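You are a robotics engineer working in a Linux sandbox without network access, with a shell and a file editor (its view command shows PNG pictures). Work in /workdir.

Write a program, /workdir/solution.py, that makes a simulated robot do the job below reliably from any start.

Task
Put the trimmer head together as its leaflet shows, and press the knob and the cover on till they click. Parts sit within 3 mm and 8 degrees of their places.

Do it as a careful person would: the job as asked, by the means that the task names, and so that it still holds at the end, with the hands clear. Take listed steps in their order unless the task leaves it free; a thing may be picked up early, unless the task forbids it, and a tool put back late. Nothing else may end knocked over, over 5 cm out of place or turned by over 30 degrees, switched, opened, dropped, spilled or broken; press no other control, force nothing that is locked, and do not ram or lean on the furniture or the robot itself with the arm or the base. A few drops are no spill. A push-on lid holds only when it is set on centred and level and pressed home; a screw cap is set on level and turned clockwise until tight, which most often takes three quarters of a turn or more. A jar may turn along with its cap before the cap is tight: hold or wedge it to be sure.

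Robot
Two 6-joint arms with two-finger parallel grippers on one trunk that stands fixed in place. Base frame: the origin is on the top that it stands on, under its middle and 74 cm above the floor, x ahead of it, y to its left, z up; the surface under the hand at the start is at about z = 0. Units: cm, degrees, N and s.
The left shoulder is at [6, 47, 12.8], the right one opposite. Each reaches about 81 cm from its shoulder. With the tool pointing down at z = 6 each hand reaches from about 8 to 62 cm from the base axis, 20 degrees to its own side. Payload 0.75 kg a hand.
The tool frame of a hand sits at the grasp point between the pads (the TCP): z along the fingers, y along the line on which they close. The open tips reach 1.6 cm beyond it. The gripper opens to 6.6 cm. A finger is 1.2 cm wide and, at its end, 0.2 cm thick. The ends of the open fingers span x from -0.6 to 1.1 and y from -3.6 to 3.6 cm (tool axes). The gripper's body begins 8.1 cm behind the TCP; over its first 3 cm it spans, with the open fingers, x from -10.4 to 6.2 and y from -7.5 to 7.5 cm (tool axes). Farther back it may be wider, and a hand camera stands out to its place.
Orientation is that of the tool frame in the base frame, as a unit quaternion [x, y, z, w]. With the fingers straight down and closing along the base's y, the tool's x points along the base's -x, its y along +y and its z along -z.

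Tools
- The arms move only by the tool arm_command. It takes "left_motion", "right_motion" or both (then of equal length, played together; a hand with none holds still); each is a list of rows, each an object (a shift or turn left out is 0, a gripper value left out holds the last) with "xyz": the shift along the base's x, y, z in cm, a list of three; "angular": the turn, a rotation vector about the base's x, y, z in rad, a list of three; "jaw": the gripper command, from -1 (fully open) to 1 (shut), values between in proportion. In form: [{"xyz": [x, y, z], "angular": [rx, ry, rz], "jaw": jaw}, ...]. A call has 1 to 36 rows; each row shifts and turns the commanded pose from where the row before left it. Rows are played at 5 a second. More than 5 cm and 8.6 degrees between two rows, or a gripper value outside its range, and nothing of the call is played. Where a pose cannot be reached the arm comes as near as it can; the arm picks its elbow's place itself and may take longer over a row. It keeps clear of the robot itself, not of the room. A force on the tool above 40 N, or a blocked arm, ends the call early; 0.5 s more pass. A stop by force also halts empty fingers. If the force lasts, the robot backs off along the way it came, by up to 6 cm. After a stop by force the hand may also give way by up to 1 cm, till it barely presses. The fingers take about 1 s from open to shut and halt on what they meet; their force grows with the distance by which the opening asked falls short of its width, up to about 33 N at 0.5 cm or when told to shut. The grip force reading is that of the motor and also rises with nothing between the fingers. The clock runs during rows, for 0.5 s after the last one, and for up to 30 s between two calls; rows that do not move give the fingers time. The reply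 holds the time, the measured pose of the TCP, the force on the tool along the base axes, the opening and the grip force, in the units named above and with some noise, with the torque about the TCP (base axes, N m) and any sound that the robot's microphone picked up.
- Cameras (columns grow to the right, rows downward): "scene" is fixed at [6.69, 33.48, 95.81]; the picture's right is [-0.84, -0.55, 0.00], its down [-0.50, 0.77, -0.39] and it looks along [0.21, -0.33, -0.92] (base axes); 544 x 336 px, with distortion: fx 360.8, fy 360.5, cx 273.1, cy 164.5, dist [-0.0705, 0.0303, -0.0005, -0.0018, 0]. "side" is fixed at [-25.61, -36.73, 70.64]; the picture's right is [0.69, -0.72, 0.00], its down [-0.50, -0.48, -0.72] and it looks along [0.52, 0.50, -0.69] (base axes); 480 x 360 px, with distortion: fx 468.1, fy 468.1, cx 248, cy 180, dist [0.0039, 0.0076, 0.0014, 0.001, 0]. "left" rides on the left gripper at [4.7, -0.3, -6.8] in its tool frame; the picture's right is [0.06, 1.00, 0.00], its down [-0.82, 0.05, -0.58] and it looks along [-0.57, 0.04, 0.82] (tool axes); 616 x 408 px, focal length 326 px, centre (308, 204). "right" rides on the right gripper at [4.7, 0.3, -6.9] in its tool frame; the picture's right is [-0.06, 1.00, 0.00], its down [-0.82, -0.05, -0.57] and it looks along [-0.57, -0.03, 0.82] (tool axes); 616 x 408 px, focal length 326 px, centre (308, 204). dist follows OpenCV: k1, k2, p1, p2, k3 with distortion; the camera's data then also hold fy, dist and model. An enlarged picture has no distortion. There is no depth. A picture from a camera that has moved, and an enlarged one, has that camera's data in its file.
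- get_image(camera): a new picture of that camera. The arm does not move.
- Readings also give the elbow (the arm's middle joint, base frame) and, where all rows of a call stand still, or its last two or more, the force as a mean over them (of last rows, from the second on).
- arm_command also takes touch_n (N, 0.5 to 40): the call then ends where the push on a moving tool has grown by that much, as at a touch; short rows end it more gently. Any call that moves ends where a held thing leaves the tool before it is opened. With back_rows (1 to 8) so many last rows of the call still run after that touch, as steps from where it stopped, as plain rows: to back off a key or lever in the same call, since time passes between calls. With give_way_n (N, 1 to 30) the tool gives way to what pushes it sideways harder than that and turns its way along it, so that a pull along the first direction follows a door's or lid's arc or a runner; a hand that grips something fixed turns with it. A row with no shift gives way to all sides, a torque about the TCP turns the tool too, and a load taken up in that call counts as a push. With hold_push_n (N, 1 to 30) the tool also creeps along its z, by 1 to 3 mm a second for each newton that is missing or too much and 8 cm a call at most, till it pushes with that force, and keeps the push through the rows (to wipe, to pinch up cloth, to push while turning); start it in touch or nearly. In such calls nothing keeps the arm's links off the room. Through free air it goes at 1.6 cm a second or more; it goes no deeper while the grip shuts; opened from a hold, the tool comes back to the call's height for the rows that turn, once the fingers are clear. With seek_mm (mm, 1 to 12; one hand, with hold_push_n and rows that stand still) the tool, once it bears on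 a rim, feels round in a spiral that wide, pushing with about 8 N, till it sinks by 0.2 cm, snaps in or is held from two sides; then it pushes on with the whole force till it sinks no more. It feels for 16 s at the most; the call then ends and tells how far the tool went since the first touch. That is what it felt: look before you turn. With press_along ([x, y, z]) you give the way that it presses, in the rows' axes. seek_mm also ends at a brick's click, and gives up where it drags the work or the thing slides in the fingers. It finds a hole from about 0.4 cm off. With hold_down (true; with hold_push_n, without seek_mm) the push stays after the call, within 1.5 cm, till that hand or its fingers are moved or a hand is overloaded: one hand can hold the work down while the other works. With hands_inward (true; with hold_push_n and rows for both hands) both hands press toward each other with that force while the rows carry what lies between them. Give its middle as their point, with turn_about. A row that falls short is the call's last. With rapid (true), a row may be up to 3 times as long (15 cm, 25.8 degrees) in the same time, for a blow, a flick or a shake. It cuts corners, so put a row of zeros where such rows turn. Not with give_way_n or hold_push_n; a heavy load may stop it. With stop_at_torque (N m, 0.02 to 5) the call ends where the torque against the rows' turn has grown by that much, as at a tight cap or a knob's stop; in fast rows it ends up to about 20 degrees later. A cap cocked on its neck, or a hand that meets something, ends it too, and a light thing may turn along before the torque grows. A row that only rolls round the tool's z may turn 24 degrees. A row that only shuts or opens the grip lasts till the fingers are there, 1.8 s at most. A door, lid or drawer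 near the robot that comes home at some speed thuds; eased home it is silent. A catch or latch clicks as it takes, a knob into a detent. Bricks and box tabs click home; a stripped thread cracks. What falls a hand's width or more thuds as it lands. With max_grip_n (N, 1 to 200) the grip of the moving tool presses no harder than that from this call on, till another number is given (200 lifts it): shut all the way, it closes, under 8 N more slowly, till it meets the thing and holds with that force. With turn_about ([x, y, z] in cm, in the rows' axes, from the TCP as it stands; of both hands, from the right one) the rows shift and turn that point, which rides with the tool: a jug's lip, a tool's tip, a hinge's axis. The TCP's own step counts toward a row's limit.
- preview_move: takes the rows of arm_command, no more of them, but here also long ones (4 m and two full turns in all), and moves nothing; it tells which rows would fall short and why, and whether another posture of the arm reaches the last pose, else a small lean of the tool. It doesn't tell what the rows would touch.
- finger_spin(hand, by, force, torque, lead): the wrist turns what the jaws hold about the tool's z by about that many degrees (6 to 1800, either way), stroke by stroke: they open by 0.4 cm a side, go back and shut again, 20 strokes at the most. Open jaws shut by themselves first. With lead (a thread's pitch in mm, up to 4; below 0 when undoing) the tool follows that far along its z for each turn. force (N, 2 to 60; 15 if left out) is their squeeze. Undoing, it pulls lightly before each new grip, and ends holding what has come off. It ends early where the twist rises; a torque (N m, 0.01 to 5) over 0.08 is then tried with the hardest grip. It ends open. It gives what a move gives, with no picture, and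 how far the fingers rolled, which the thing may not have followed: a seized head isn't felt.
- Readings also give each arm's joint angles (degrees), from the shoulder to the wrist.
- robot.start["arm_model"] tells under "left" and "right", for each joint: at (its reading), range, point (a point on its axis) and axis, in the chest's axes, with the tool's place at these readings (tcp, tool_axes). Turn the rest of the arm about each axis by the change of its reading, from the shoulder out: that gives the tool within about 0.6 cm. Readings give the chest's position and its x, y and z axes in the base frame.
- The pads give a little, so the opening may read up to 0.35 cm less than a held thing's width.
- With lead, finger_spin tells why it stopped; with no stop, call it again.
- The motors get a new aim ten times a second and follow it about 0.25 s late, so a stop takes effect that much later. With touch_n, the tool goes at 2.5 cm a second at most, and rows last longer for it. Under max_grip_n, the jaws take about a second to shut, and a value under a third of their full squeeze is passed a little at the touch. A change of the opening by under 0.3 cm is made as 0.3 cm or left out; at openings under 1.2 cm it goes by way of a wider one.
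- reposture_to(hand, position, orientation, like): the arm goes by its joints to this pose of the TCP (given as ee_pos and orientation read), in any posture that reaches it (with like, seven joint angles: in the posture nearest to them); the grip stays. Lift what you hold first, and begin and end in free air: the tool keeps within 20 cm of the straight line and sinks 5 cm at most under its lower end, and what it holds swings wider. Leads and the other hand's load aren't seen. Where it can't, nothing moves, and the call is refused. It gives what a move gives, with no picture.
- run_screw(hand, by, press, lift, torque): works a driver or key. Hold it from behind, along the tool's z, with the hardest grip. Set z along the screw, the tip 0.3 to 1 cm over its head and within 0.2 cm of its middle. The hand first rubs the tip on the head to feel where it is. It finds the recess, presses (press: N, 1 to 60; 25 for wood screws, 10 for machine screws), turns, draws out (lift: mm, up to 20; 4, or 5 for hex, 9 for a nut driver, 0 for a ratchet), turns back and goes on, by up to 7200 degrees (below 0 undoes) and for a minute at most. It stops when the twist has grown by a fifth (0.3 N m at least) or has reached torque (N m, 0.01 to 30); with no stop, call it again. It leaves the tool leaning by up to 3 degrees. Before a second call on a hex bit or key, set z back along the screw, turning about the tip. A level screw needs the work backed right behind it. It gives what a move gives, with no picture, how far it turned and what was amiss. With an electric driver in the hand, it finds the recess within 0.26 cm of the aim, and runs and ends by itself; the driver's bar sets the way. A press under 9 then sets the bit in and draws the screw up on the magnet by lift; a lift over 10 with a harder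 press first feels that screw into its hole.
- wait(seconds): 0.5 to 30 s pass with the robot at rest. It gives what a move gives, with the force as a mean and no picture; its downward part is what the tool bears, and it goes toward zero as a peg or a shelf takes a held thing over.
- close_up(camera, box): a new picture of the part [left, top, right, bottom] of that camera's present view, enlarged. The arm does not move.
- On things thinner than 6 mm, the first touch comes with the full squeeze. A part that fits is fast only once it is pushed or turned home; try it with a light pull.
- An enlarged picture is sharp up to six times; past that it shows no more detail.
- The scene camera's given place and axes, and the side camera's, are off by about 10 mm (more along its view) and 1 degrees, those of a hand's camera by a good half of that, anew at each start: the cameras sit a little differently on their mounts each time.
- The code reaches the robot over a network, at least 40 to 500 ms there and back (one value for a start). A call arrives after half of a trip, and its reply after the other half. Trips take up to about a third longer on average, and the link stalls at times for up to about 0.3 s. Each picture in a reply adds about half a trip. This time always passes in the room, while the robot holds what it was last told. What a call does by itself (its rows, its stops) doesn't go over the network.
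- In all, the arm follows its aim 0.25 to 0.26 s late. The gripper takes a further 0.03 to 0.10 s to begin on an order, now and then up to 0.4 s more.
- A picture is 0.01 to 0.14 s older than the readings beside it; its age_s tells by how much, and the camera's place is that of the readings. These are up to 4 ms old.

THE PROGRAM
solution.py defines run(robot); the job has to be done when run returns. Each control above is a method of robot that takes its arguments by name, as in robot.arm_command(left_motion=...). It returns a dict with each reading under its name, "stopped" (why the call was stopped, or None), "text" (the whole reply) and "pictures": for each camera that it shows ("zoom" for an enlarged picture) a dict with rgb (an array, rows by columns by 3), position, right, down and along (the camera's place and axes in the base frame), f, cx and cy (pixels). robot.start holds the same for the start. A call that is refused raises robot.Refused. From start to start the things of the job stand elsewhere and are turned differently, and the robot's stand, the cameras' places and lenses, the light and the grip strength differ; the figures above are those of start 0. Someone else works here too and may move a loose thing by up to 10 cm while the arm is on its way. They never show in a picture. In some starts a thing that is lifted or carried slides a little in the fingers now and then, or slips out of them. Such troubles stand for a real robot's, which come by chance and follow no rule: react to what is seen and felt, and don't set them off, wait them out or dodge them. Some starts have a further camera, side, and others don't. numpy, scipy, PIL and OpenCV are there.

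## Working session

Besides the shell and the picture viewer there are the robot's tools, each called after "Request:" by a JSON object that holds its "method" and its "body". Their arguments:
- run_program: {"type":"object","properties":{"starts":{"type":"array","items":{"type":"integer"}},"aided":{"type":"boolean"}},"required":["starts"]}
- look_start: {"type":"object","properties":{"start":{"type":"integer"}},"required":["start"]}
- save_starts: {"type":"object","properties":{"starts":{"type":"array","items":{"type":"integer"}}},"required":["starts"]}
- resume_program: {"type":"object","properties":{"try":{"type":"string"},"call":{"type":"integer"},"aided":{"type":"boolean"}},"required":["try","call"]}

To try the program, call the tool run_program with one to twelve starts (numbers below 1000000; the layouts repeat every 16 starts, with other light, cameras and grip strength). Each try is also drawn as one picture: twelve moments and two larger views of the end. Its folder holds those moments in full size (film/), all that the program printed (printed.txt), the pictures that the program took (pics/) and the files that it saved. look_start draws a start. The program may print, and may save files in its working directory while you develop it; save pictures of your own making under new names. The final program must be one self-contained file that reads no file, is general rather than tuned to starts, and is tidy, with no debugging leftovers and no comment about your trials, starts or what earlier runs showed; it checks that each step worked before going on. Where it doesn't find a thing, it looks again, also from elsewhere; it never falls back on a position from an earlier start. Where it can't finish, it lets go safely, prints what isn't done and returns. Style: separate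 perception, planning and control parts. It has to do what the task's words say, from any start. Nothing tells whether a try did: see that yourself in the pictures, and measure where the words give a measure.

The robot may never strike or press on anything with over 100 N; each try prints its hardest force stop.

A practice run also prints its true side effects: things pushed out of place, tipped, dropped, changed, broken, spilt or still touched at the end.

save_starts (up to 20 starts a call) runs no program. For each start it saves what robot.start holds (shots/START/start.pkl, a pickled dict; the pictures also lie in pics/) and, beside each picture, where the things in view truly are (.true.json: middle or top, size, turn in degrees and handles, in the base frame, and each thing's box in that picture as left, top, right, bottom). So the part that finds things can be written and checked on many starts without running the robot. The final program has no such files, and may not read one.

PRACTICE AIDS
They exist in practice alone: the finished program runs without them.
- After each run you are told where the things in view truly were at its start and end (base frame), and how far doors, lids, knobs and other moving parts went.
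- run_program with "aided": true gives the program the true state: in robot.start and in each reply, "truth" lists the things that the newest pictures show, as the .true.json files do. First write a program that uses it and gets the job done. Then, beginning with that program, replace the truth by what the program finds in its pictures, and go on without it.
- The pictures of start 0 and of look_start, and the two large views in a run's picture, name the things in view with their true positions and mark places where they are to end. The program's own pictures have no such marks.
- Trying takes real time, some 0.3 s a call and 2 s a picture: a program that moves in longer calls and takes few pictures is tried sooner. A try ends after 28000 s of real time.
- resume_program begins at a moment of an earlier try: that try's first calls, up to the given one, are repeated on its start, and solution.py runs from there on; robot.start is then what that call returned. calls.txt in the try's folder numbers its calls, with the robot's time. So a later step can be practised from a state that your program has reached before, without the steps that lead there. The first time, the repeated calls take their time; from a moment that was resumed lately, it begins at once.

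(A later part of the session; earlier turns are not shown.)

```bash
cd /workdir && cat src/g_sight.py src/i_arm.py; cat exp/dbg.py exp/slip.py
```

```text
# How far a part may be from a guess, along and about the base's axes (the tool's, if it is held)
RESTING = (2, 2, 0.04, 0.002, 0.002, 0.2)
TRACKED = (2, 2, 0.04, 0.002, 0.002, 0.03)
PROPPED = (2, 2, 0.6, 0.15, 0.15, 0.2)
UNKNOWN = (3, 3, 3, 0.1, 0.1, 0.1)
HELD = (0.4, 0.04, 0.4, 0.03, 0.2, 0.05)
SEATED = (0.15, 0.15, 0.15, 0.05, 0.05, 0.2)

# The share of a part's edges that must show where it is expected, and where it is newly found; the least number of points
SURE, CERTAIN, ENOUGH = 0.58, 0.67, 70


class Sight:
    """What a hand's camera shows while the arm rests."""

    def __init__(self, arm):
        self.robot, self.side, self.calibration = arm.robot, arm.side, arm.calibration
        self.wide = Picture(self.robot.get_image(camera=self.side)["pictures"][self.side])
        self.first = self.angles = arm.chain.agree(arm.angles, self.wide.told @ inv(self.calibration.given_mount))
        self.fingers = finger_shape(arm.opening)

    def heed(self, picture):
        """Takes on the posture in which a picture was taken, since the arm creeps while it rests."""
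        creep = gap(*(one.told @ inv(self.calibration.given_mount) for one in (self.wide, picture)))
        self.angles = self.first + np.linalg.lstsq(self.calibration.chain.jacobian(self.first), creep, rcond=1e-3)[0]

    @property
    def tool(self):
        return self.calibration.tool(self.angles)

    @property
    def eye(self):
        return self.tool @ self.calibration.mount

    def screens(self, others=()):
        """The faces that may hide things: the fingers, and other parts given as (kind, pose)."""
        faces = [apply(inv(self.calibration.mount), self.fingers.faces)]
        return np.vstack(faces + [apply(inv(self.eye) @ place, kind.shape.faces) for kind, place in others])

    def shows(self, points):
        seen = apply(inv(self.eye), points)
        return self.wide.inside(self.wide.project(seen), 4) & (seen[:, 2] > 1) & ~hidden(seen, self.screens())

    def close_up(self, point, radius):
        """An enlarged picture of a ball, or the wide one if that shows it as well."""
        centre = apply(inv(self.eye), point)
        half = radius * self.wide.focal[0] * norm(centre) / max(centre[2], 1) ** 2
        share = max(2 * half / self.wide.size[1], 1 / 6)
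        if share > 0.85:
            return self.wide
        size = self.wide.size * share
        corner = np.clip(self.wide.project(centre) - size / 2, 0, self.wide.size - size)
        box = [int(round(value)) for value in (*corner, *(corner + size))]
        return Picture(self.robot.close_up(camera=self.side, box=box)["pictures"]["zoom"])

    def fit_fingers(self):
        told = inv(self.calibration.given_mount)
        shifts = itertools.product((-0.8, 0, 0.8), (-0.5, 0, 0.5), (-0.9, -0.3, 0.3, 0.9))
        found = search(self.wide, self.fingers, [told @ pose(shift) for shift in shifts], 14)
        stiffness = np.diag([1.0] * 3 + [2500] * 3)
        return max((fit_edges(self.wide, self.fingers, place, told, stiffness) for _, place, _ in found[:6]),
                   key=lambda fit: fit.share)

    def find(self, kind, guesses, doubt, spread, others=(), shape=None, picture=None, any_turn=False):
        """Looks for a part within `doubt` cm of guessed poses, and gives the best fit with its pose in the base frame."""
        shape, middle = shape or kind.shape, apply(guesses[0], kind.middle)
        picture = picture or self.close_up(middle, np.hypot(kind.radius, kind.height / 2) + doubt)
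        self.heed(picture)
        eye, screens = self.eye, self.screens(others)
        axes = (self.tool if spread is HELD else np.eye(4))[:3, :3].T @ eye[:3, :3]

        def fitted(place, prior):
            turn = np.kron(np.eye(2), axes @ prior[:3, :3])
            stiffness = turn.T @ np.diag(np.power(spread, -2.0)) @ turn
            stiffness[5, 5] += 0 if kind.period else 1e6
            return fit_edges(picture, shape, place, prior, stiffness, screens)

        guesses = [inv(eye) @ guess for guess in guesses]
        reach = doubt * picture.focal[0] / norm(middle - eye[:3, 3]) + 4
        fits = [fitted(place, guess) for _, place, guess in search(picture, shape, guesses, reach, screens)[:3]]
        fit = max(fits, key=lambda fit: fit.share, default=Fit(guesses[0], 0.0, 0, np.eye(6)))
        if any_turn and kind.period and kind.radius > 3 and fit.share > 0.3:
            place = spun(picture, shape, fit.place, screens)
            fit = fitted(place, place)
        fit.found, fit.picture, fit.kind = eye @ fit.place, picture, kind
        return fit

    def identify(self, point, kinds, others, shapes, thorough, floor=0.0):
        """The fit of the part that stands about a point, or None; if thorough, it may also be propped or toppled."""
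        def fits(guesses, spread, heights=(0,), among=kinds):
            found = [self.find(kind, [raised(guess, floor + z) for z in heights for guess in guesses(kind, point)],
                               1.5, spread, others, shapes.get(kind), picture, True)
                     for kind in among if guesses(kind, point)]
            return [fit for fit in found if fit.count >= ENOUGH and -0.3 < fit.kind.lowest(fit.found) - floor < 1.8]

        def best(options):
            return max(options, key=lambda fit: fit.evidence, default=None)

        picture = self.close_up(point, max(kind.radius for kind in kinds) + 2.0)
        fit = best(fit for fit in fits(Kind.standing, RESTING) if fit.share > CERTAIN)
        if fit is None or fit.share < 0.72:
            odd = fits(Kind.standing, PROPPED, (0.4, 1.2), [kind for kind in kinds if thorough or kind.radius > 2])
            odd += fits(Kind.toppled, RESTING) if thorough else []
            other = best(fit for fit in odd if fit.share > CERTAIN + 0.02)
            if fit is None or other and other.evidence > 1.3 * fit.evidence:
                return other
        return fit

    def chart(self):
        return Chart(self.wide, self.eye, self.screens())


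class Chart:
    """The colours of a picture, set against that of the bench's wood."""

    CELL = 0.25
    CELLS = np.moveaxis(np.indices((320, 456)), 0, -1) * CELL + (-8, -57)
    PATCHES = {"black": (1.9, 4.5, 6.5, 0.45), "white": (2.4, 3.5, 5.0, 0.45), "blue": (1.3, 4.5, 7.0, 0.4),
               "orange": (1.5, 2.0, 4.0, 0.45), "metal": (1.2, 0.9, 2.2, 0.15)}

    def __init__(self, picture, eye, screens=()):
        self.picture, self.eye = picture, eye
        red, light, blue = cv2.split(np.log(cv2.GaussianBlur(picture.rgb.astype(np.float32), (0, 0), 0.6) + 8))
        red, cool = red - light, blue - red
        wood = (cool < -0.4) & (light > 4.2)
        if wood.any():
            red, light, cool = (layer - np.median(layer[wood]) for layer in (red, light, cool))
        grey = np.clip((cool - 0.12) / 0.3, 0, 1)
        masks = {"black": grey * (light < -0.55) * (cool < 0.85), "white": grey * (light > 0.05) * (cool < 0.85),
                 "blue": cool > 0.85, "orange": red > 0.25, "metal": grey, "light": light}
        covered = np.zeros(light.shape, np.uint8)
        for face in screens:
            cv2.fillConvexPoly(covered, np.int32(picture.project(face).clip(-5000, 5000)), 1)
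        covered = cv2.dilate(covered, np.ones((9, 9), np.uint8)) > 0
        self.masks = {colour: np.where(covered, np.nan, mask).astype(np.float32) for colour, mask in masks.items()}

    def sample(self, colour, points):
        """A mask's values at points of the room; NaN where the picture doesn't show them."""
        seen = apply(inv(self.eye), points)
        pixels = self.picture.project(seen)
        shown = self.picture.inside(pixels) & (seen[..., 2] > 0.6 * np.linalg.norm(seen, axis=-1))
        return np.where(shown, self.picture.colours(pixels, self.masks[colour])[..., 0], np.nan)

    def plan(self, colour, height):
        points = np.dstack([self.CELLS, np.full(self.CELLS.shape[:2], height)])
        return points, np.nan_to_num(self.sample(colour, points)).astype(np.float32)

    def patches(self, colour):
        """The middles of patches that have a part's colour and about its size, the clearest first."""
        height, radius, limit, least = self.PATCHES[colour]
        points, plan = self.plan(colour, height)
        plan = cv2.morphologyEx(plan, cv2.MORPH_TOPHAT, np.ones((2 * int(limit / self.CELL) + 1,) * 2, np.uint8))
        disc = cv2.getStructuringElement(cv2.MORPH_ELLIPSE, (2 * int(radius / self.CELL) + 1,) * 2)
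        ring = np.pad(np.zeros_like(disc), 10, constant_values=1)
        plan = cv2.filter2D(plan, -1, np.pad(disc, 10) / disc.sum() - ring / ring.sum())
        plan, found = cv2.GaussianBlur(plan, (0, 0), 1.5), []
        while plan.max() > least:
            found.append(points[np.unravel_index(plan.argmax(), plan.shape)])
            plan[np.linalg.norm(points - found[-1], axis=2) < 2 * radius + 0.5] = 0
        return found

    def bumps(self):
        """The points of the top that are not plain wood."""
        points, plan = self.plan("light", 0.5)
        usual = cv2.medianBlur(np.uint8(np.clip(plan * 40 + 128, 0, 255)), 51) / 40 - 3.2
        contrast = cv2.GaussianBlur(np.abs(cv2.GaussianBlur(plan, (0, 0), 1.5) - usual), (0, 0), 3)
        return points[::4, ::4][contrast[::4, ::4] > 0.12][:, :2]


def find_leaflet(charts):
    """The pose of the leaflet's foot, with x to its back: where a white sheet stands out best. None if none does."""
    half, top = LEAFLET_HALF_WIDTH, LEAFLET_HEIGHT
    across, up = np.linspace(1 - half, half - 1, 14), np.linspace(1, top - 1, 9)

    def rim(out):
        flat = [(y, z) for y in across for z in (-out, top + out)] + [(y, z) for y in (-half - out, half + out) for z in up]
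        return np.array([(LEAFLET_SLOPE * z if z > 0 else z, y, max(z, 0)) for y, z in flat])

    def scores(places, depths):
        cos, sin = np.cos(places[:, 2:]), np.sin(places[:, 2:])
        total = 0.0
        for depth, sign in itertools.product(depths, (-1, 1)):
            x, y, z = rim(sign * depth).T
            points = np.dstack([places[:, :1] + cos * x - sin * y, places[:, 1:2] + sin * x + cos * y, z + 0 * cos])
            for chart in charts:
                white = chart.sample("white", points)
                total = total + np.nansum(white + chart.sample("metal", points) - 1 if sign < 0 else -white, axis=1)
        return total / (len(depths) * len(rim(0)))

    places = np.array(list(itertools.product(range(30, 72, 3), range(-45, 46, 3), np.arange(-48, 49, 8) * DEG)))
    for step, depths in ((1.0, (2.5, 5)), (0.3, (1, 3)), (0, (0.4, 1, 2.5))):
        values = scores(places, depths)
        best = places[values.argmax()]
        places = best + step * np.array(list(itertools.product(range(-4, 5), repeat=3))) * (1, 1, 2 * DEG)
    return upright(best[0], best[1], 0, best[2]) if values.max() > 0.15 else None


# ----------------------------------------------------------------------------
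# Control
# ----------------------------------------------------------------------------

class Setback(Exception):
    """Something went otherwise than planned; the job looks again and goes on."""


class Blocked(Setback):
    """An arm met something, or couldn't go where it was sent."""


class Stuck(Exception):
    """The job can't go on."""


class Load:
    """A part in the fingers, with its pose in the tool's frame and the place that it was taken from."""

    def __init__(self, part, hold, width):
        self.part, self.hold, self.width, self.origin = part, hold, width, part.rest


class Arm:
    """Moves one arm so that its tool truly gets where it should, in spite of the joints' friction."""

    GRAIN = np.radians([0.2, 0.25, 0.25, 0, 0, 0])
    STIFFNESS = np.array([4300, 26500, 22700, 1040, 3700, 1040])
    LOW, HIGH = np.radians([-75, -41, 22, -82, 18, -164]), np.radians([75, 69, 168, 82, 124, 164])
    MARGIN = np.radians([1.5, 2, 8, 2, 2, 4])
    FLICK = np.radians([0, 0, 0, 0, 0, 1.5])

    def __init__(self, robot, side):
        self.robot, self.side, self.chain = robot, side, Chain(robot.start, side)
        self.take(robot.start)
        self.clicks, self.refused, self.load = 0, [], None
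        self.aim = self.angles + self.sag(self.angles)
        tool = self.chain.at(self.aim)
        plumb = self.chain.solve(pose(tool[:3, 3], hand_down(yaw_of(tool[:3, :3] @ hand_down(0)))))
        if lean_of(tool) < 3 * DEG and plumb is not None:
            self.aim = plumb
        told = Picture(robot.start["pictures"][side]).told
        self.calibration = Calibration(self.chain, inv(self.chain.at(self.angles)) @ told)

    def take(self, reply):
        self.reply, self.angles = reply, self.chain.read(reply, self.side)
        self.opening = reply[self.side + "_gripper_width"]

    @property
    def tool(self):
        return self.calibration.tool(self.angles)

    def hull(self, opening=None):
        """Points all over the hand and what it holds, in the tool's frame."""
        hand = hand_hull(max(self.opening, opening or 0))
        return hand if self.load is None else np.vstack([hand, apply(self.load.hold, self.load.part.kind.hull)])

    @staticmethod
    def lever(angles):
        """How far the wrist is from the shoulder, seen from above."""
        return 30.6 * np.sin(angles[1] + 0.195) + 30 * np.sin(angles[1] + angles[2])

    def sag(self, angles):
        """How far the aim must lie above the joints to bear the arm's weight."""
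        return np.radians([0, 0.3 - 0.031 * self.lever(angles), -0.55, 0, 0, 0])

    def lag(self, angles):
        """How far the aim must lead the joints to overcome their friction."""
        return np.radians([0.25, max(0.013 * self.lever(angles), 0.3), 0.32, 0, 0, 0])

    def angles_for(self, tool, margin=1.0):
        """The joint angles for a pose, if it lies within the arm's range by a margin."""
        angles, spare = self.calibration.angles(tool), margin * self.MARGIN
        if angles is None or (angles < self.LOW + spare).any() or (angles > self.HIGH - spare).any():
            return None
        return None if any(np.abs(angles - other).max() < 8 * DEG for other in self.refused) else angles

    def between(self, a, b, pace, easing=False):
        """Joint angles from a to b, with the wrist going steadily round the shoulder."""
        chain, zeros = self.chain, self.calibration.zeros
        x, y, z = np.transpose([apply(chain.at(angles + zeros), chain.wrist) - chain.shoulder for angles in (a, b)])
        first, last = np.column_stack([np.hypot(x, y), np.arctan2(y, x), z])
        length = max(norm((last - first) * (1, first[0], 1)), norm(gap(chain.at(a), chain.at(b))[:3]))
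        count = int((1.3 if easing else 1) * max(length / pace, np.abs(b - a).max() / 0.13)) + 1
        shares, path = np.arange(1, count + 1) / count, []
        for share in np.sin(shares * np.pi / 2) if easing else shares:
            blend, (radius, bearing, height) = a + share * (b - a), first + share * (last - first)
            turn = chain.at(blend + zeros)[:3, :3]
            angles = chain.solve(pose(chain.shoulder + np.r_[polar(radius, bearing), height] - turn @ chain.wrist, turn))
            path.append(blend if angles is None else blend + wrap(angles - zeros - blend))
        return path

    def play(self, aims, opening=None, **options):
        """Sends joint aims as rows."""
        rows = []
        for aim in aims:
            step = gap(self.chain.at(self.aim), self.chain.at(aim))
            pieces = int(max(norm(step[:3]) / 4.9, norm(step[3:]) / 0.145)) + 1
            rows += [{"xyz": (step[:3] / pieces).tolist(), "angular": (step[3:] / pieces).tolist()}] * pieces
            self.aim = aim
        if opening is not None:
            rows[0] = dict(rows[0], jaw=float(np.clip(1 - 2 * opening / WIDEST, -1, 1)))
        for first in range(0, len(rows), 36):
            self.take(self.robot.arm_command(**{self.side + "_motion": rows[first:first + 36]}, **options))
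            self.clicks += bool(re.search("heard:.*(snap|click)", self.reply["text"]))
            if self.load and self.opening < self.load.width - 0.4:
                self.lose()
            if self.reply["stopped"] or "out of reach" in self.reply["text"]:
                self.aim = self.angles + self.sag(self.angles)
                raise Blocked(f"the {self.side} arm stopped: {self.reply['stopped'] or 'out of reach'}")

    def lose(self):
        """Notes that the load has left the fingers."""
        load, self.load = self.load, None
        load.part.last, load.part.searches = apply(self.tool, TIP), 1
        self.aim = self.angles + self.sag(self.angles)
        raise Setback(f"the {load.part.kind.name} slipped out of the fingers")

    def follow(self, path, opening=None, free=True):
        """Takes the joints along a path, each led by as much as its friction holds it back.

        Rows are steps, so the robot's aim is known only by reckoning; in free air, what the joints miss corrects it.
        """
        steps = np.diff([self.angles, *path], axis=0)
        ways = np.sign(steps) * (np.abs(steps).sum(0) > self.GRAIN)
        aims = [angles + self.sag(angles) + self.lag(angles) * way for angles, way in zip(path, ways)]
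        self.play(aims + [aims[-1] + self.FLICK, aims[-1]], opening)
        if free:
            telling = np.r_[np.abs(ways[-1, :3]), 1, 1, 1]
            self.aim = self.aim - 0.35 * telling * np.clip(path[-1] - self.angles, -2.5 * DEG, 2.5 * DEG)

    def travel(self, corners, pace=3.5, opening=None, free=True):
        legs = zip([self.angles] + corners, corners)
        self.follow([angles for a, b in legs for angles in self.between(a, b, pace, easing=True)], opening, free)

    def solve(self, target):
        angles = self.calibration.angles(target)
        if angles is None:
            raise Setback(f"a pose is beyond the {self.side} arm")
        return angles

    def go(self, target, pace, opening=None, free=True):
        self.travel([self.solve(target)], pace, opening, free)

    def rise(self, height, pace=0.8):
        """Goes straight up, or as nearly so as the arm's length allows."""
        inward = unit((self.chain.shoulder - self.tool[:3, 3]) * (1, 1, 0))
        targets = [pose(height * (UP + inward * back)) @ self.tool for back in np.arange(0, 1.5, 0.1)]
        self.go(next((target for target in targets if self.angles_for(target, 0) is not None), targets[0]), pace)

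    def trimmed(self, target, point):
        """Angles for a pose, with the wrist making up for steps too small for the large joints."""
        goal = self.solve(target)
        stuck = np.where(np.abs(goal - self.angles) > self.GRAIN, 0, self.angles - goal)
        jacobian = self.chain.jacobian(goal, point)[[0, 1, 5]]
        return goal + stuck - np.r_[0, 0, 0, np.linalg.lstsq(jacobian[:, 3:], jacobian @ stuck, rcond=None)[0]]

    def miss(self, target, point=TIP):
        return apply(target, point) - apply(self.tool, point)

    def settle(self, target, point=TIP, within=0.1, height=0.25, tries=8, free=True):
        """Corrects till a point of the tool is where the pose has it."""
        for _ in range(tries):
            miss = self.miss(target, point)
            if norm(miss[:2]) < within and abs(miss[2]) < height:
                break
            self.follow([self.trimmed(target, point)], free=free)

    def press(self, target, point, force):
        """Pushes straight down at a point of the tool, by aiming each joint beyond the pose as its spring needs."""
        angles = self.solve(target)
        torques = -force * self.chain.jacobian(angles, point)[2]
        aim = angles + self.sag(angles) + torques / self.STIFFNESS + self.lag(angles) * np.clip(torques / 50, -1, 1)
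        self.play([self.aim + share * (aim - self.aim) for share in (0.34, 0.67, 1, 1)])

    def jaws(self, opening, force=200):
        self.play([self.aim] * 6, opening, max_grip_n=force)


import time, traceback, resource
LIMIT = 1000; KEEP = []; CALLS = {'depth': 0}
def _wrap(cls, name, show):
    f = getattr(cls, name)
    def g(self, *a, **k):
        r = f(self, *a, **k); show(self, r, *a, **k); return r
    setattr(cls, name, g)
def _dump(x):
    with open('keep.pkl','ab') as f: pickle.dump(x,f)
def _note(*a): print(f'[{len(LOG.log)}]', *a, file=NOTES); NOTES.flush()
def _find(s, fit, kind, guesses, doubt, spread, others=(), shape=None, picture=None, any_turn=False):
    p = fit.picture; d = gap(guesses[0], fit.found)
    nm = [k for k in ('RESTING', 'PROPPED', 'TRACKED', 'UNKNOWN', 'HELD', 'SEATED') if globals()[k] is spread]
    _note(f'  find#{len(KEEP)} {s.side[0]} {kind.name} {nm[0][:4] if nm else ""} {fit.share:.2f} n{fit.count} at', fit.found[:3, 3], f'yaw {yaw_of(fit.found)/DEG:.1f} d', d[:3], (d[3:] / DEG).round(1))
    KEEP.append(0); _dump(dict(tag=str(len(KEEP)-1), kind=kind.name, shape=None if shape is None or shape is kind.shape else vars(shape), pic=dict(rgb=p.rgb, f=p.focal[0], cx=p.centre[0] + .5, cy=p.centre[1] + .5, position=np.zeros(3), right=[1, 0, 0], down=[0, 1, 0], along=[0, 0, 1]),
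                     place=fit.place, eye=s.eye, screens=s.screens(others).astype(np.float32), share=fit.share, guesses=guesses, doubt=doubt, spread=spread, tool=s.tool))
_wrap(Sight, 'find', _find)
def _play(a, r, aims, opening=None, **o):
    if len(LOG.log) > LIMIT: raise RuntimeError('call limit')
    lo = '' if a.load is None else f' part {(a.tool @ a.load.hold)[:3, 3]} t{tilt_of(a.tool @ a.load.hold)/DEG:.1f} y{yaw_of(a.tool @ a.load.hold)/DEG:.1f}'
    _note(f'    {a.side[0]} {len(aims)}r tip', apply(a.tool, TIP), f'w{a.opening}', a.reply[a.side + '_contact_force'], lo, re.findall('heard.*', a.reply['text']) or '')
_wrap(Arm, 'play', _play)
FOLLOW = []
_follow = Arm.follow
def _fo(a, path, opening=None, free=True):
    before, bias = a.angles, 0; _follow(a, path, opening, free)
    FOLLOW.append(dict(call=len(LOG.log), side=a.side, before=before, goal=path[-1], prev=path[-2] if len(path) > 1 else before, n=len(path), aim=a.aim, got=a.angles, bias=bias, free=free, load=a.load and a.load.part.kind.name))
Arm.follow = _fo
def _enter(cls, name):
    f = getattr(cls, name)
    def g(self, *a, **k):
        _note(name.upper(), *[getattr(x, 'side', None) or getattr(getattr(x, 'kind', None), 'name', '') for x in a], f'cpu {time.process_time():.0f}'); return f(self, *a, **k)
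    setattr(cls, name, g)
for n in ('take', 'fit', 'put', 'recover', 'push_home', 'let_go', 'peer'): _enter(Job, n)
for n in ('prepare', 'calibrate', 'measure_leaflet', 'spot_housing', 'overview', 'scan', 'sits', 'rummage'): _enter(Scout, n)
_fl = find_leaflet
def find_leaflet(charts):
    r = _fl(charts); _note('LEAFLET', None if r is None else (apply(r, (9.65, 0, 0))[:2], round(yaw_of(r) / DEG - 90, 1))); return r
_init = Setback.__init__
Setback.__init__ = lambda s, m: (_init(s, m), _note('SETBACK', m))[0]
def run(robot):
    global LOG, NOTES
    LOG = Logged(robot); NOTES = open('notes.txt', 'w'); job = Job(LOG)
    try: job.run()
    except Exception: print(traceback.format_exc()[-1500:])
    finally:
        print('calls', len(LOG.log), 'clock', job.arms[0].reply['clock'], 'cpu', round(time.process_time()), 'MB', resource.getrusage(0).ru_maxrss // 1000, 'zeros', *[(a.calibration.zeros / DEG).round(1) for a in job.arms])
        LOG.save(follow=FOLLOW)


LIMIT = 2200
_plain_play = Arm.play
SLIPS = {}
def _slip_play(a, aims, opening=None, **o):
    if a.load is not None and opening is None:
        part = a.load.part
        if not SLIPS: SLIPS['rng'] = np.random.default_rng(int(abs(np.sum(a.robot.start['left_ee_pos'])) * 1000) + SEED)
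        if part not in SLIPS: SLIPS[part] = int(SLIPS['rng'].integers(*WHEN)) if part.kind.name in WHICH else 1e9
        k = SLIPS[part]; SLIPS[part] -= len(aims)
        if k < len(aims):
            SLIPS[part] = 1e9; load, a.load = a.load, None
            real = a.robot
            class Proxy:
                def arm_command(s, **kw):
                    key = a.side + '_motion'; rows = [dict(r) for r in kw[key]]
                    if not hasattr(s, 'done'):
                        s.done = True; rows[min(max(k - 2, 0), len(rows) - 1)]['jaw'] = float(np.clip(1 - 2 * (load.width + 1.0) / WIDEST, -1, 1))
                    return real.arm_command(**dict(kw, **{key: rows}))
            a.robot = Proxy(); _note('INJECT', part.kind.name, k, len(aims), (a.tool @ load.hold)[:3, 3])
            try: _plain_play(a, aims, opening, **o)
            finally: a.robot = real
            _plain_play(a, [a.aim] * 6, 0)
            T = [t for t in real.get_image(camera='scene').get('truth') or [] if part.kind.name == t['name'].split()[-1]]
            _note('LANDED', [{k: v for k, v in t.items() if k in ('centre', 'size', 'yaw', 'tilt', 'tilted')} for t in T])
            a.load = load; a.lose()
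    return _plain_play(a, aims, opening, **o)
Arm.play = _slip_play
SEED = 0; WHEN = (4, 26); WHICH = ('eyelet', 'hub', 'spring', 'spool', 'knob', 'cover')
```

```bash
cd /workdir && rm -f runs/032_*/keep.pkl; df -h . | tail -1; grep -v "^\[[0-9]*\]     [lr] " runs/033_start65/notes.txt | sed -n 30,110p | cut -c1-170; cat lib/ed.py; cat show.py; cat tmp/plan.py; cat lib/static.py
```

```text
/dev/vda        252G   16G   67G  19% /
[59]   find#18 l hub REST 0.22 n324 at [14.01 13.12 -0.01] yaw 0.0 d [ 0.51  1.12 -0.01] [ 0. -0.  0.]
[59]   find#19 l spring REST 0.28 n499 at [13.76 12.23  0.01] yaw 150.3 d [0.26 0.23 0.01] [ -0.    0.  150.3]
[60]   find#20 l eyelet REST 0.19 n184 at [14.74  3.8  -0.  ] yaw 90.0 d [ 0.49  0.8  -0.  ] [ 0.  0. 90.]
[60]   find#21 l hub REST 0.15 n313 at [14.53  4.85  0.01] yaw 0.0 d [0.28 1.85 0.01] [0. 0. 0.]
[60]   find#22 l spring REST 0.09 n480 at [15.73  2.95  0.  ] yaw -117.4 d [ 1.48 -0.05  0.  ] [  -0.    -0.1 -117.4]
[61]   find#23 l spool REST 0.75 n489 at [14.88  8.1  -0.1 ] yaw 0.0 d [ 0.13  0.1  -0.1 ] [ 0. -0.  0.]
[64] SCAN right cpu 18
[65]   find#24 r eyelet REST 0.33 n185 at [ 46.04 -15.97  -0.01] yaw 58.1 d [-0.71  1.03 -0.01] [-0.   0.  58.1]
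[65]   find#25 r hub REST 0.20 n373 at [ 45.31 -16.27  -0.  ] yaw 0.0 d [-1.44  0.73 -0.  ] [ 0. -0.  0.]
[65]   find#26 r spring REST 0.22 n452 at [ 45.75 -16.58  -0.  ] yaw 145.9 d [-1.    0.42 -0.  ] [ -0.   -0.  145.9]
[66]   find#27 r eyelet REST 0.30 n172 at [ 46.09 -21.59  -0.  ] yaw 139.5 d [-0.91  0.91 -0.  ] [ -0.    0.  139.5]
[66]   find#28 r hub REST 0.18 n356 at [ 47.12 -21.67   0.01] yaw 0.0 d [0.12 0.83 0.01] [0. 0. 0.]
[66]   find#29 r spring REST 0.18 n429 at [ 47.56 -20.55   0.  ] yaw 149.7 d [0.56 1.95 0.  ] [  0.    0.  149.7]
[67]   find#30 r eyelet REST 0.30 n164 at [ 42.55 -17.27  -0.  ] yaw 119.7 d [ 1.55 -0.52 -0.  ] [  0.   -0.  119.7]
[67]   find#31 r hub REST 0.17 n344 at [ 42.22 -16.3   -0.  ] yaw 0.0 d [ 1.22  0.45 -0.  ] [0. 0. 0.]
[67]   find#32 r spring REST 0.14 n426 at [ 42.56 -16.71  -0.  ] yaw 160.3 d [ 1.56  0.04 -0.  ] [  0.   -0.  160.3]
[68]   find#33 r eyelet REST 0.46 n157 at [ 41.33 -23.88  -0.01] yaw 60.6 d [ 0.33 -0.88 -0.01] [ 0.  -0.1 60.6]
[68]   find#34 r hub REST 0.21 n341 at [ 41.47 -23.04   0.02] yaw -0.0 d [ 0.47 -0.04  0.02] [ 0. -0. -0.]
[68]   find#35 r spring REST 0.25 n470 at [ 41.25 -24.     0.  ] yaw 11.3 d [ 0.25 -1.    0.  ] [ 0.  -0.  11.3]
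[69]   find#36 r eyelet REST 0.29 n186 at [ 45.99 -18.57   0.  ] yaw 27.3 d [-2.01  0.43  0.  ] [ 0.   0.  27.3]
[69]   find#37 r hub REST 0.20 n375 at [ 47.53 -20.77   0.01] yaw 0.0 d [-0.47 -1.77  0.01] [0. 0. 0.]
[69]   find#38 r spring REST 0.18 n450 at [ 47.68 -19.17   0.  ] yaw 64.4 d [-0.32 -0.17  0.  ] [-0.   0.  64.4]
[70]   find#39 r eyelet REST 0.35 n185 at [ 46.14 -16.02  -0.01] yaw 59.4 d [ 1.39 -0.27 -0.01] [-0.   0.  59.4]
[70]   find#40 r hub REST 0.20 n359 at [ 45.4  -16.31  -0.01] yaw 0.0 d [ 0.65 -0.56 -0.01] [ 0. -0.  0.]
[70]   find#41 r spring REST 0.22 n449 at [ 45.74 -16.57  -0.  ] yaw -121.2 d [ 0.99 -0.82 -0.  ] [  -0.     0.  -121.2]
[71]   find#42 r cover REST 0.85 n538 at [ 43.79 -19.84  -0.01] yaw -31.3 d [ 0.04 -0.09 -0.01] [ -0.    0.  -31.3]
[73] SCAN right cpu 24
[74]   find#43 r eyelet REST 0.21 n178 at [ -4.02 -17.13  -0.  ] yaw -0.1 d [ 1.23  0.12 -0.  ] [-0.   0.  -0.1]
[74]   find#44 r hub REST 0.12 n304 at [ -4.35 -16.8    0.  ] yaw -0.0 d [0.9  0.45 0.  ] [ 0.  0. -0.]
[74]   find#45 r spring REST 0.12 n443 at [ -3.75 -17.42   0.  ] yaw 58.0 d [ 1.5  -0.17  0.  ] [-0. -0. 58.]
[75]   find#46 r eyelet REST 0.68 n134 at [26.61 13.09 -0.02] yaw 76.9 d [ 0.11  0.09 -0.02] [-0.  -0.  76.9]
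[75]   find#47 r hub REST 0.46 n281 at [26.13 12.5   0.  ] yaw -0.0 d [-0.37 -0.5   0.  ] [ 0.  0. -0.]
[75]   find#48 r spring REST 0.74 n440 at [26.44 12.42  0.01] yaw 3.4 d [-0.06 -0.58  0.01] [ 0.  -0.   3.4]
[76]   find#49 r eyelet REST 0.55 n81 at [26.41 12.67 -0.  ] yaw 92.3 d [ 0.41  1.92 -0.  ] [-0.  -0.  92.3]
[76]   find#50 r hub REST 0.38 n197 at [26.12 12.57 -0.01] yaw 0.0 d [ 0.12  1.82 -0.01] [ 0. -0.  0.]
[76]   find#51 r spring REST 0.77 n213 at [26.48 12.51  0.01] yaw -92.4 d [0.48 1.76 0.01] [  0.   -0.  -92.4]
[77]   find#52 r eyelet REST 0.15 n177 at [ 5.1  -6.67 -0.  ] yaw 1.0 d [-1.9   1.08 -0.  ] [0. 0. 1.]
[77]   find#53 r hub REST 0.11 n345 at [ 5.76 -6.86  0.  ] yaw 0.0 d [-1.24  0.89  0.  ] [ 0. -0.  0.]
[77]   find#54 r spring REST 0.12 n494 at [ 5.41 -6.73  0.01] yaw 29.8 d [-1.59  1.02  0.01] [-0.   0.  29.8]
[78]   find#55 r knob REST 0.82 n313 at [ 18.8  -10.52   0.01] yaw -0.0 d [-0.7  -0.02  0.01] [ 0.1 -0.  -0. ]
[81] SCAN left cpu 27
[83] SCAN left cpu 28
[84]   find#56 l eyelet REST 0.34 n124 at [42.4  -2.72  0.  ] yaw 169.8 d [-0.6  -1.72  0.  ] [ -0.   -0.  169.8]
[84]   find#57 l hub REST 0.26 n213 at [41.81 -2.16 -0.  ] yaw 0.0 d [-1.19 -1.16 -0.  ] [0. 0. 0.]
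[84]   find#58 l spring REST 0.28 n300 at [42.3  -2.93 -0.01] yaw -111.6 d [-0.7  -1.93 -0.01] [   0.    -0.  -111.6]
[85]   find#59 l eyelet REST 0.32 n101 at [42.39 -2.92  0.  ] yaw 31.1 d [ 1.14 -0.42  0.  ] [-0.  -0.  31.1]
[85]   find#60 l hub REST 0.28 n215 at [41.84 -2.14  0.  ] yaw -0.0 d [0.59 0.36 0.  ] [-0. -0. -0.]
[85]   find#61 l spring REST 0.28 n306 at [42.17 -2.85 -0.  ] yaw 124.1 d [ 0.92 -0.35 -0.  ] [ -0.   -0.  124.1]
[88] SCAN right cpu 30
[89]   find#62 r eyelet REST 0.27 n169 at [ 32.8 -20.6   0. ] yaw 90.1 d [-0.2  1.9  0. ] [-0.   0.  90.1]
[89]   find#63 r hub REST 0.23 n351 at [ 32.73 -21.35  -0.  ] yaw -0.0 d [-0.27  1.15 -0.  ] [ 0. -0. -0.]
[89]   find#64 r spring REST 0.21 n450 at [ 32.69 -21.1    0.  ] yaw 61.3 d [-0.31  1.4   0.  ] [-0.  -0.  61.3]
[90]   find#65 r eyelet REST 0.24 n165 at [ 32.21 -24.43  -0.  ] yaw 0.1 d [-0.79  0.57 -0.  ] [ 0.  -0.   0.1]
[90]   find#66 r hub REST 0.24 n364 at [ 32.76 -26.69   0.  ] yaw -0.0 d [-0.24 -1.69  0.  ] [-0. -0. -0.]
[90]   find#67 r spring REST 0.22 n467 at [ 32.75 -26.85   0.  ] yaw 144.7 d [-0.25 -1.85  0.  ] [ -0.   -0.  144.7]
[91]   find#68 r eyelet REST 0.34 n156 at [ 32.31 -29.38  -0.  ] yaw 179.4 d [-0.69 -0.13 -0.  ] [ -0.    0.  179.4]
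[91]   find#69 r hub REST 0.27 n334 at [ 34.63 -29.16   0.  ] yaw 0.0 d [1.63 0.09 0.  ] [-0.  0.  0.]
[91]   find#70 r spring REST 0.24 n449 at [ 32.65 -29.28   0.  ] yaw 4.8 d [-0.35 -0.03  0.  ] [-0.   0.   4.8]
[92]   find#71 r eyelet REST 0.34 n171 at [ 32.35 -19.25  -0.  ] yaw -3.0 d [-0.65 -0.   -0.  ] [ 0. -0. -3.]
[92]   find#72 r hub REST 0.24 n353 at [ 34.6 -19.5   0. ] yaw -0.0 d [ 1.6  -0.25  0.  ] [ 0.  0. -0.]
[92]   find#73 r spring REST 0.24 n458 at [ 32.74 -19.29  -0.01] yaw 60.1 d [-0.26 -0.04 -0.01] [-0.  -0.  60.1]
[93]   find#74 r eyelet REST 0.38 n121 at [42.24 -3.45 -0.  ] yaw 61.4 d [ 2.24  0.3  -0.  ] [ 0.  -0.  61.4]
[93]   find#75 r hub REST 0.29 n234 at [41.67 -4.29  0.  ] yaw -0.0 d [ 1.67 -0.54  0.  ] [-0. -0. -0.]
[93]   find#76 r spring REST 0.31 n327 at [42.22 -3.69 -0.  ] yaw -33.3 d [ 2.22  0.06 -0.  ] [ -0.   -0.  -33.3]
[96] SCAN left cpu 33
[97]   find#77 l eyelet REST 0.82 n180 at [44.   12.11 -0.03] yaw 145.7 d [ 0.    0.11 -0.03] [ -0.   -0.  145.7]
[97]   find#78 l hub REST 0.19 n365 at [43.67 12.81  0.  ] yaw 0.0 d [-0.33  0.81  0.  ] [-0. -0.  0.]
[97]   find#79 l spring REST 0.27 n479 at [44.04 12.18 -0.02] yaw -112.9 d [ 0.04  0.18 -0.02] [  -0.     0.  -112.9]
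[97] TAKE left eyelet   cpu 35
[100]   find#80 l eyelet TRAC 0.80 n224 at [44.01 12.1  -0.03] yaw 146.0 d [ 0.01 -0.01 -0.03] [-0.1 -0.   0.3]
[103]   find#81 l eyelet TRAC 0.82 n302 at [44.02 12.03 -0.04] yaw 145.8 d [ 0.01 -0.06 -0.04] [-0.   0.  -0.2]
[106]   find#82 l eyelet TRAC 0.83 n385 at [44.   12.03 -0.03] yaw 145.6 d [-0.02 -0.   -0.03] [ 0.   0.1 -0.2]
[109]   find#83 l eyelet TRAC 0.81 n326 at [43.76 12.18 -0.03] yaw 146.0 d [-0.24  0.15 -0.03] [0.  0.  0.4]
[110] FIT left  cpu 36
[110] PEER left  cpu 36
[113]   find#84 l eyelet HELD 0.79 n283 at [46.41 -0.49  6.29] yaw -143.8 d [0.11 0.08 0.02] [ 0.1  0.4 -0. ]
[113]   find#85 l eyelet HELD 0.78 n282 at [46.41 -0.49  6.29] yaw -144.0 d [0.1  0.07 0.02] [ 0.1  0.5 -0.2]
[113]   find#86 l housing TRAC 0.82 n345 at [42.5  -3.37  0.  ] yaw 36.2 d [-0.04 -0.01  0.  ] [ 0.  -0.1 -0.1]
[117]   find#87 l eyelet HELD 0.80 n288 at [46.3  -0.47  4.49] yaw -143.5 d [ 0.02 -0.01 -0.02] [ 0.1 -0.1  0.4]
[117]   find#88 l eyelet HELD 0.80 n288 at [46.3  -0.47  4.49] yaw -143.5 d [ 0.02 -0.01 -0.02] [ 0.1 -0.1  0.4]
[117]   find#89 l housing TRAC 0.79 n330 at [42.51 -3.37  0.  ] yaw 36.2 d [0. 0. 0.] [ 0. -0.  0.]
import os
os.chdir('/workdir')
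def sub(path, old, new, count=1):
    path='src/'+path if not '/' in path else path
    s=open(path).read(); assert old in s, (path, old[:70]); open(path,'w').write(s.replace(old,new,count))
def between(path, a, b, new):
    path='src/'+path if not '/' in path else path
    s=open(path).read(); i=s.index(a); j=s.index(b,i) if b else len(s); open(path,'w').write(s[:i]+new+s[j:])
import sys
exec(open('/workdir/lib/dev.py').read())
run=sys.argv[1]; run=int(run) if run.isdigit() else run
K=more(run)['keep']; idx=[int(a) for a in sys.argv[2:] if a.lstrip('-').isdigit()]
kept([K[i] for i in idx],min(3,len(idx)),scale=1.0 if len(idx)<=6 else 0.7,marks='raw' not in sys.argv)
exec(open('/workdir/lib/static.py').read())
for n in map(int,sys.argv[1:] or range(16)):
    s=laid(n); b,p=s.bench,s.planner; out=[]
    for kind,seat in STEPS:
        fit,most=p.fitters(kind,seat)
        if not fit: out.append(f'{kind.name}:NONE'); continue
        part=min(b.loose(kind),key=lambda part:min(norm(part.last-a.chain.shoulder) for a in fit))
        r=next(p.routes(part,seat,fit,most),None)
        out.append(f"{kind.name[:3]}:{''.join(a.side[0] for a in fit)}{most-7:.1f}"+(' noroute' if r is None else f"/{r[0].side[0]}{lean_of(r[1].hold)/DEG:.0f}{'' if r[3] else ' RELAY'}"))
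        part.rest,part.seat=None,seat
    print(n,' | '.join(out),flush=True)
exec(open('/workdir/lib/dev.py').read())
class Dummy:
    def __init__(s, start): s.start=start
def setup(n, zeros=None):
    start=pickle.load(open(f'/workdir/shots/{n}/start.pkl','rb'))
    scout=Scout(Dummy(start))
    if zeros is not None:
        for a,z in zip(scout.arms,zeros): a.calibration.set(np.r_[np.radians(z),np.zeros(12)])
    truth={}
    for f in glob.glob(f'/workdir/shots/{n}/pics/*.true.json'):
        t=json.load(open(f))
        for th in (t if isinstance(t,list) else t.get('things',[])): truth[th['name']]=th
    return scout,truth
def things(n):
    out=[]
    for f in sorted(glob.glob(f'/workdir/shots/{n}/pics/*.true.json')):
        for t in json.load(open(f))['things']:
            if not any(t['name']==o['name'] and norm(np.subtract(t['centre'],o['centre']))<0.5 for o in out): out.append(t)
    return out
def laid(n,zeros=None):
    scout,_=setup(n,zeros); b=scout.bench
    for t in things(n):
        name=t['name'].split()[-1]; c=t['centre']
        if name=='leaflet':
            yaw=(t['yaw']+90)*DEG; b.leaflet=upright(c[0],c[1],0,yaw)@pose((-9.65,0,0)); continue
        p=[p for p in b.parts if p.kind.name==name and p.rest is None]
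        if p and t['size'][2]<5: p[0].lies(upright(c[0],c[1],0,t['yaw']*DEG))
    pic=Picture(scout.robot.start['pictures']['scene'])
    return scout
```

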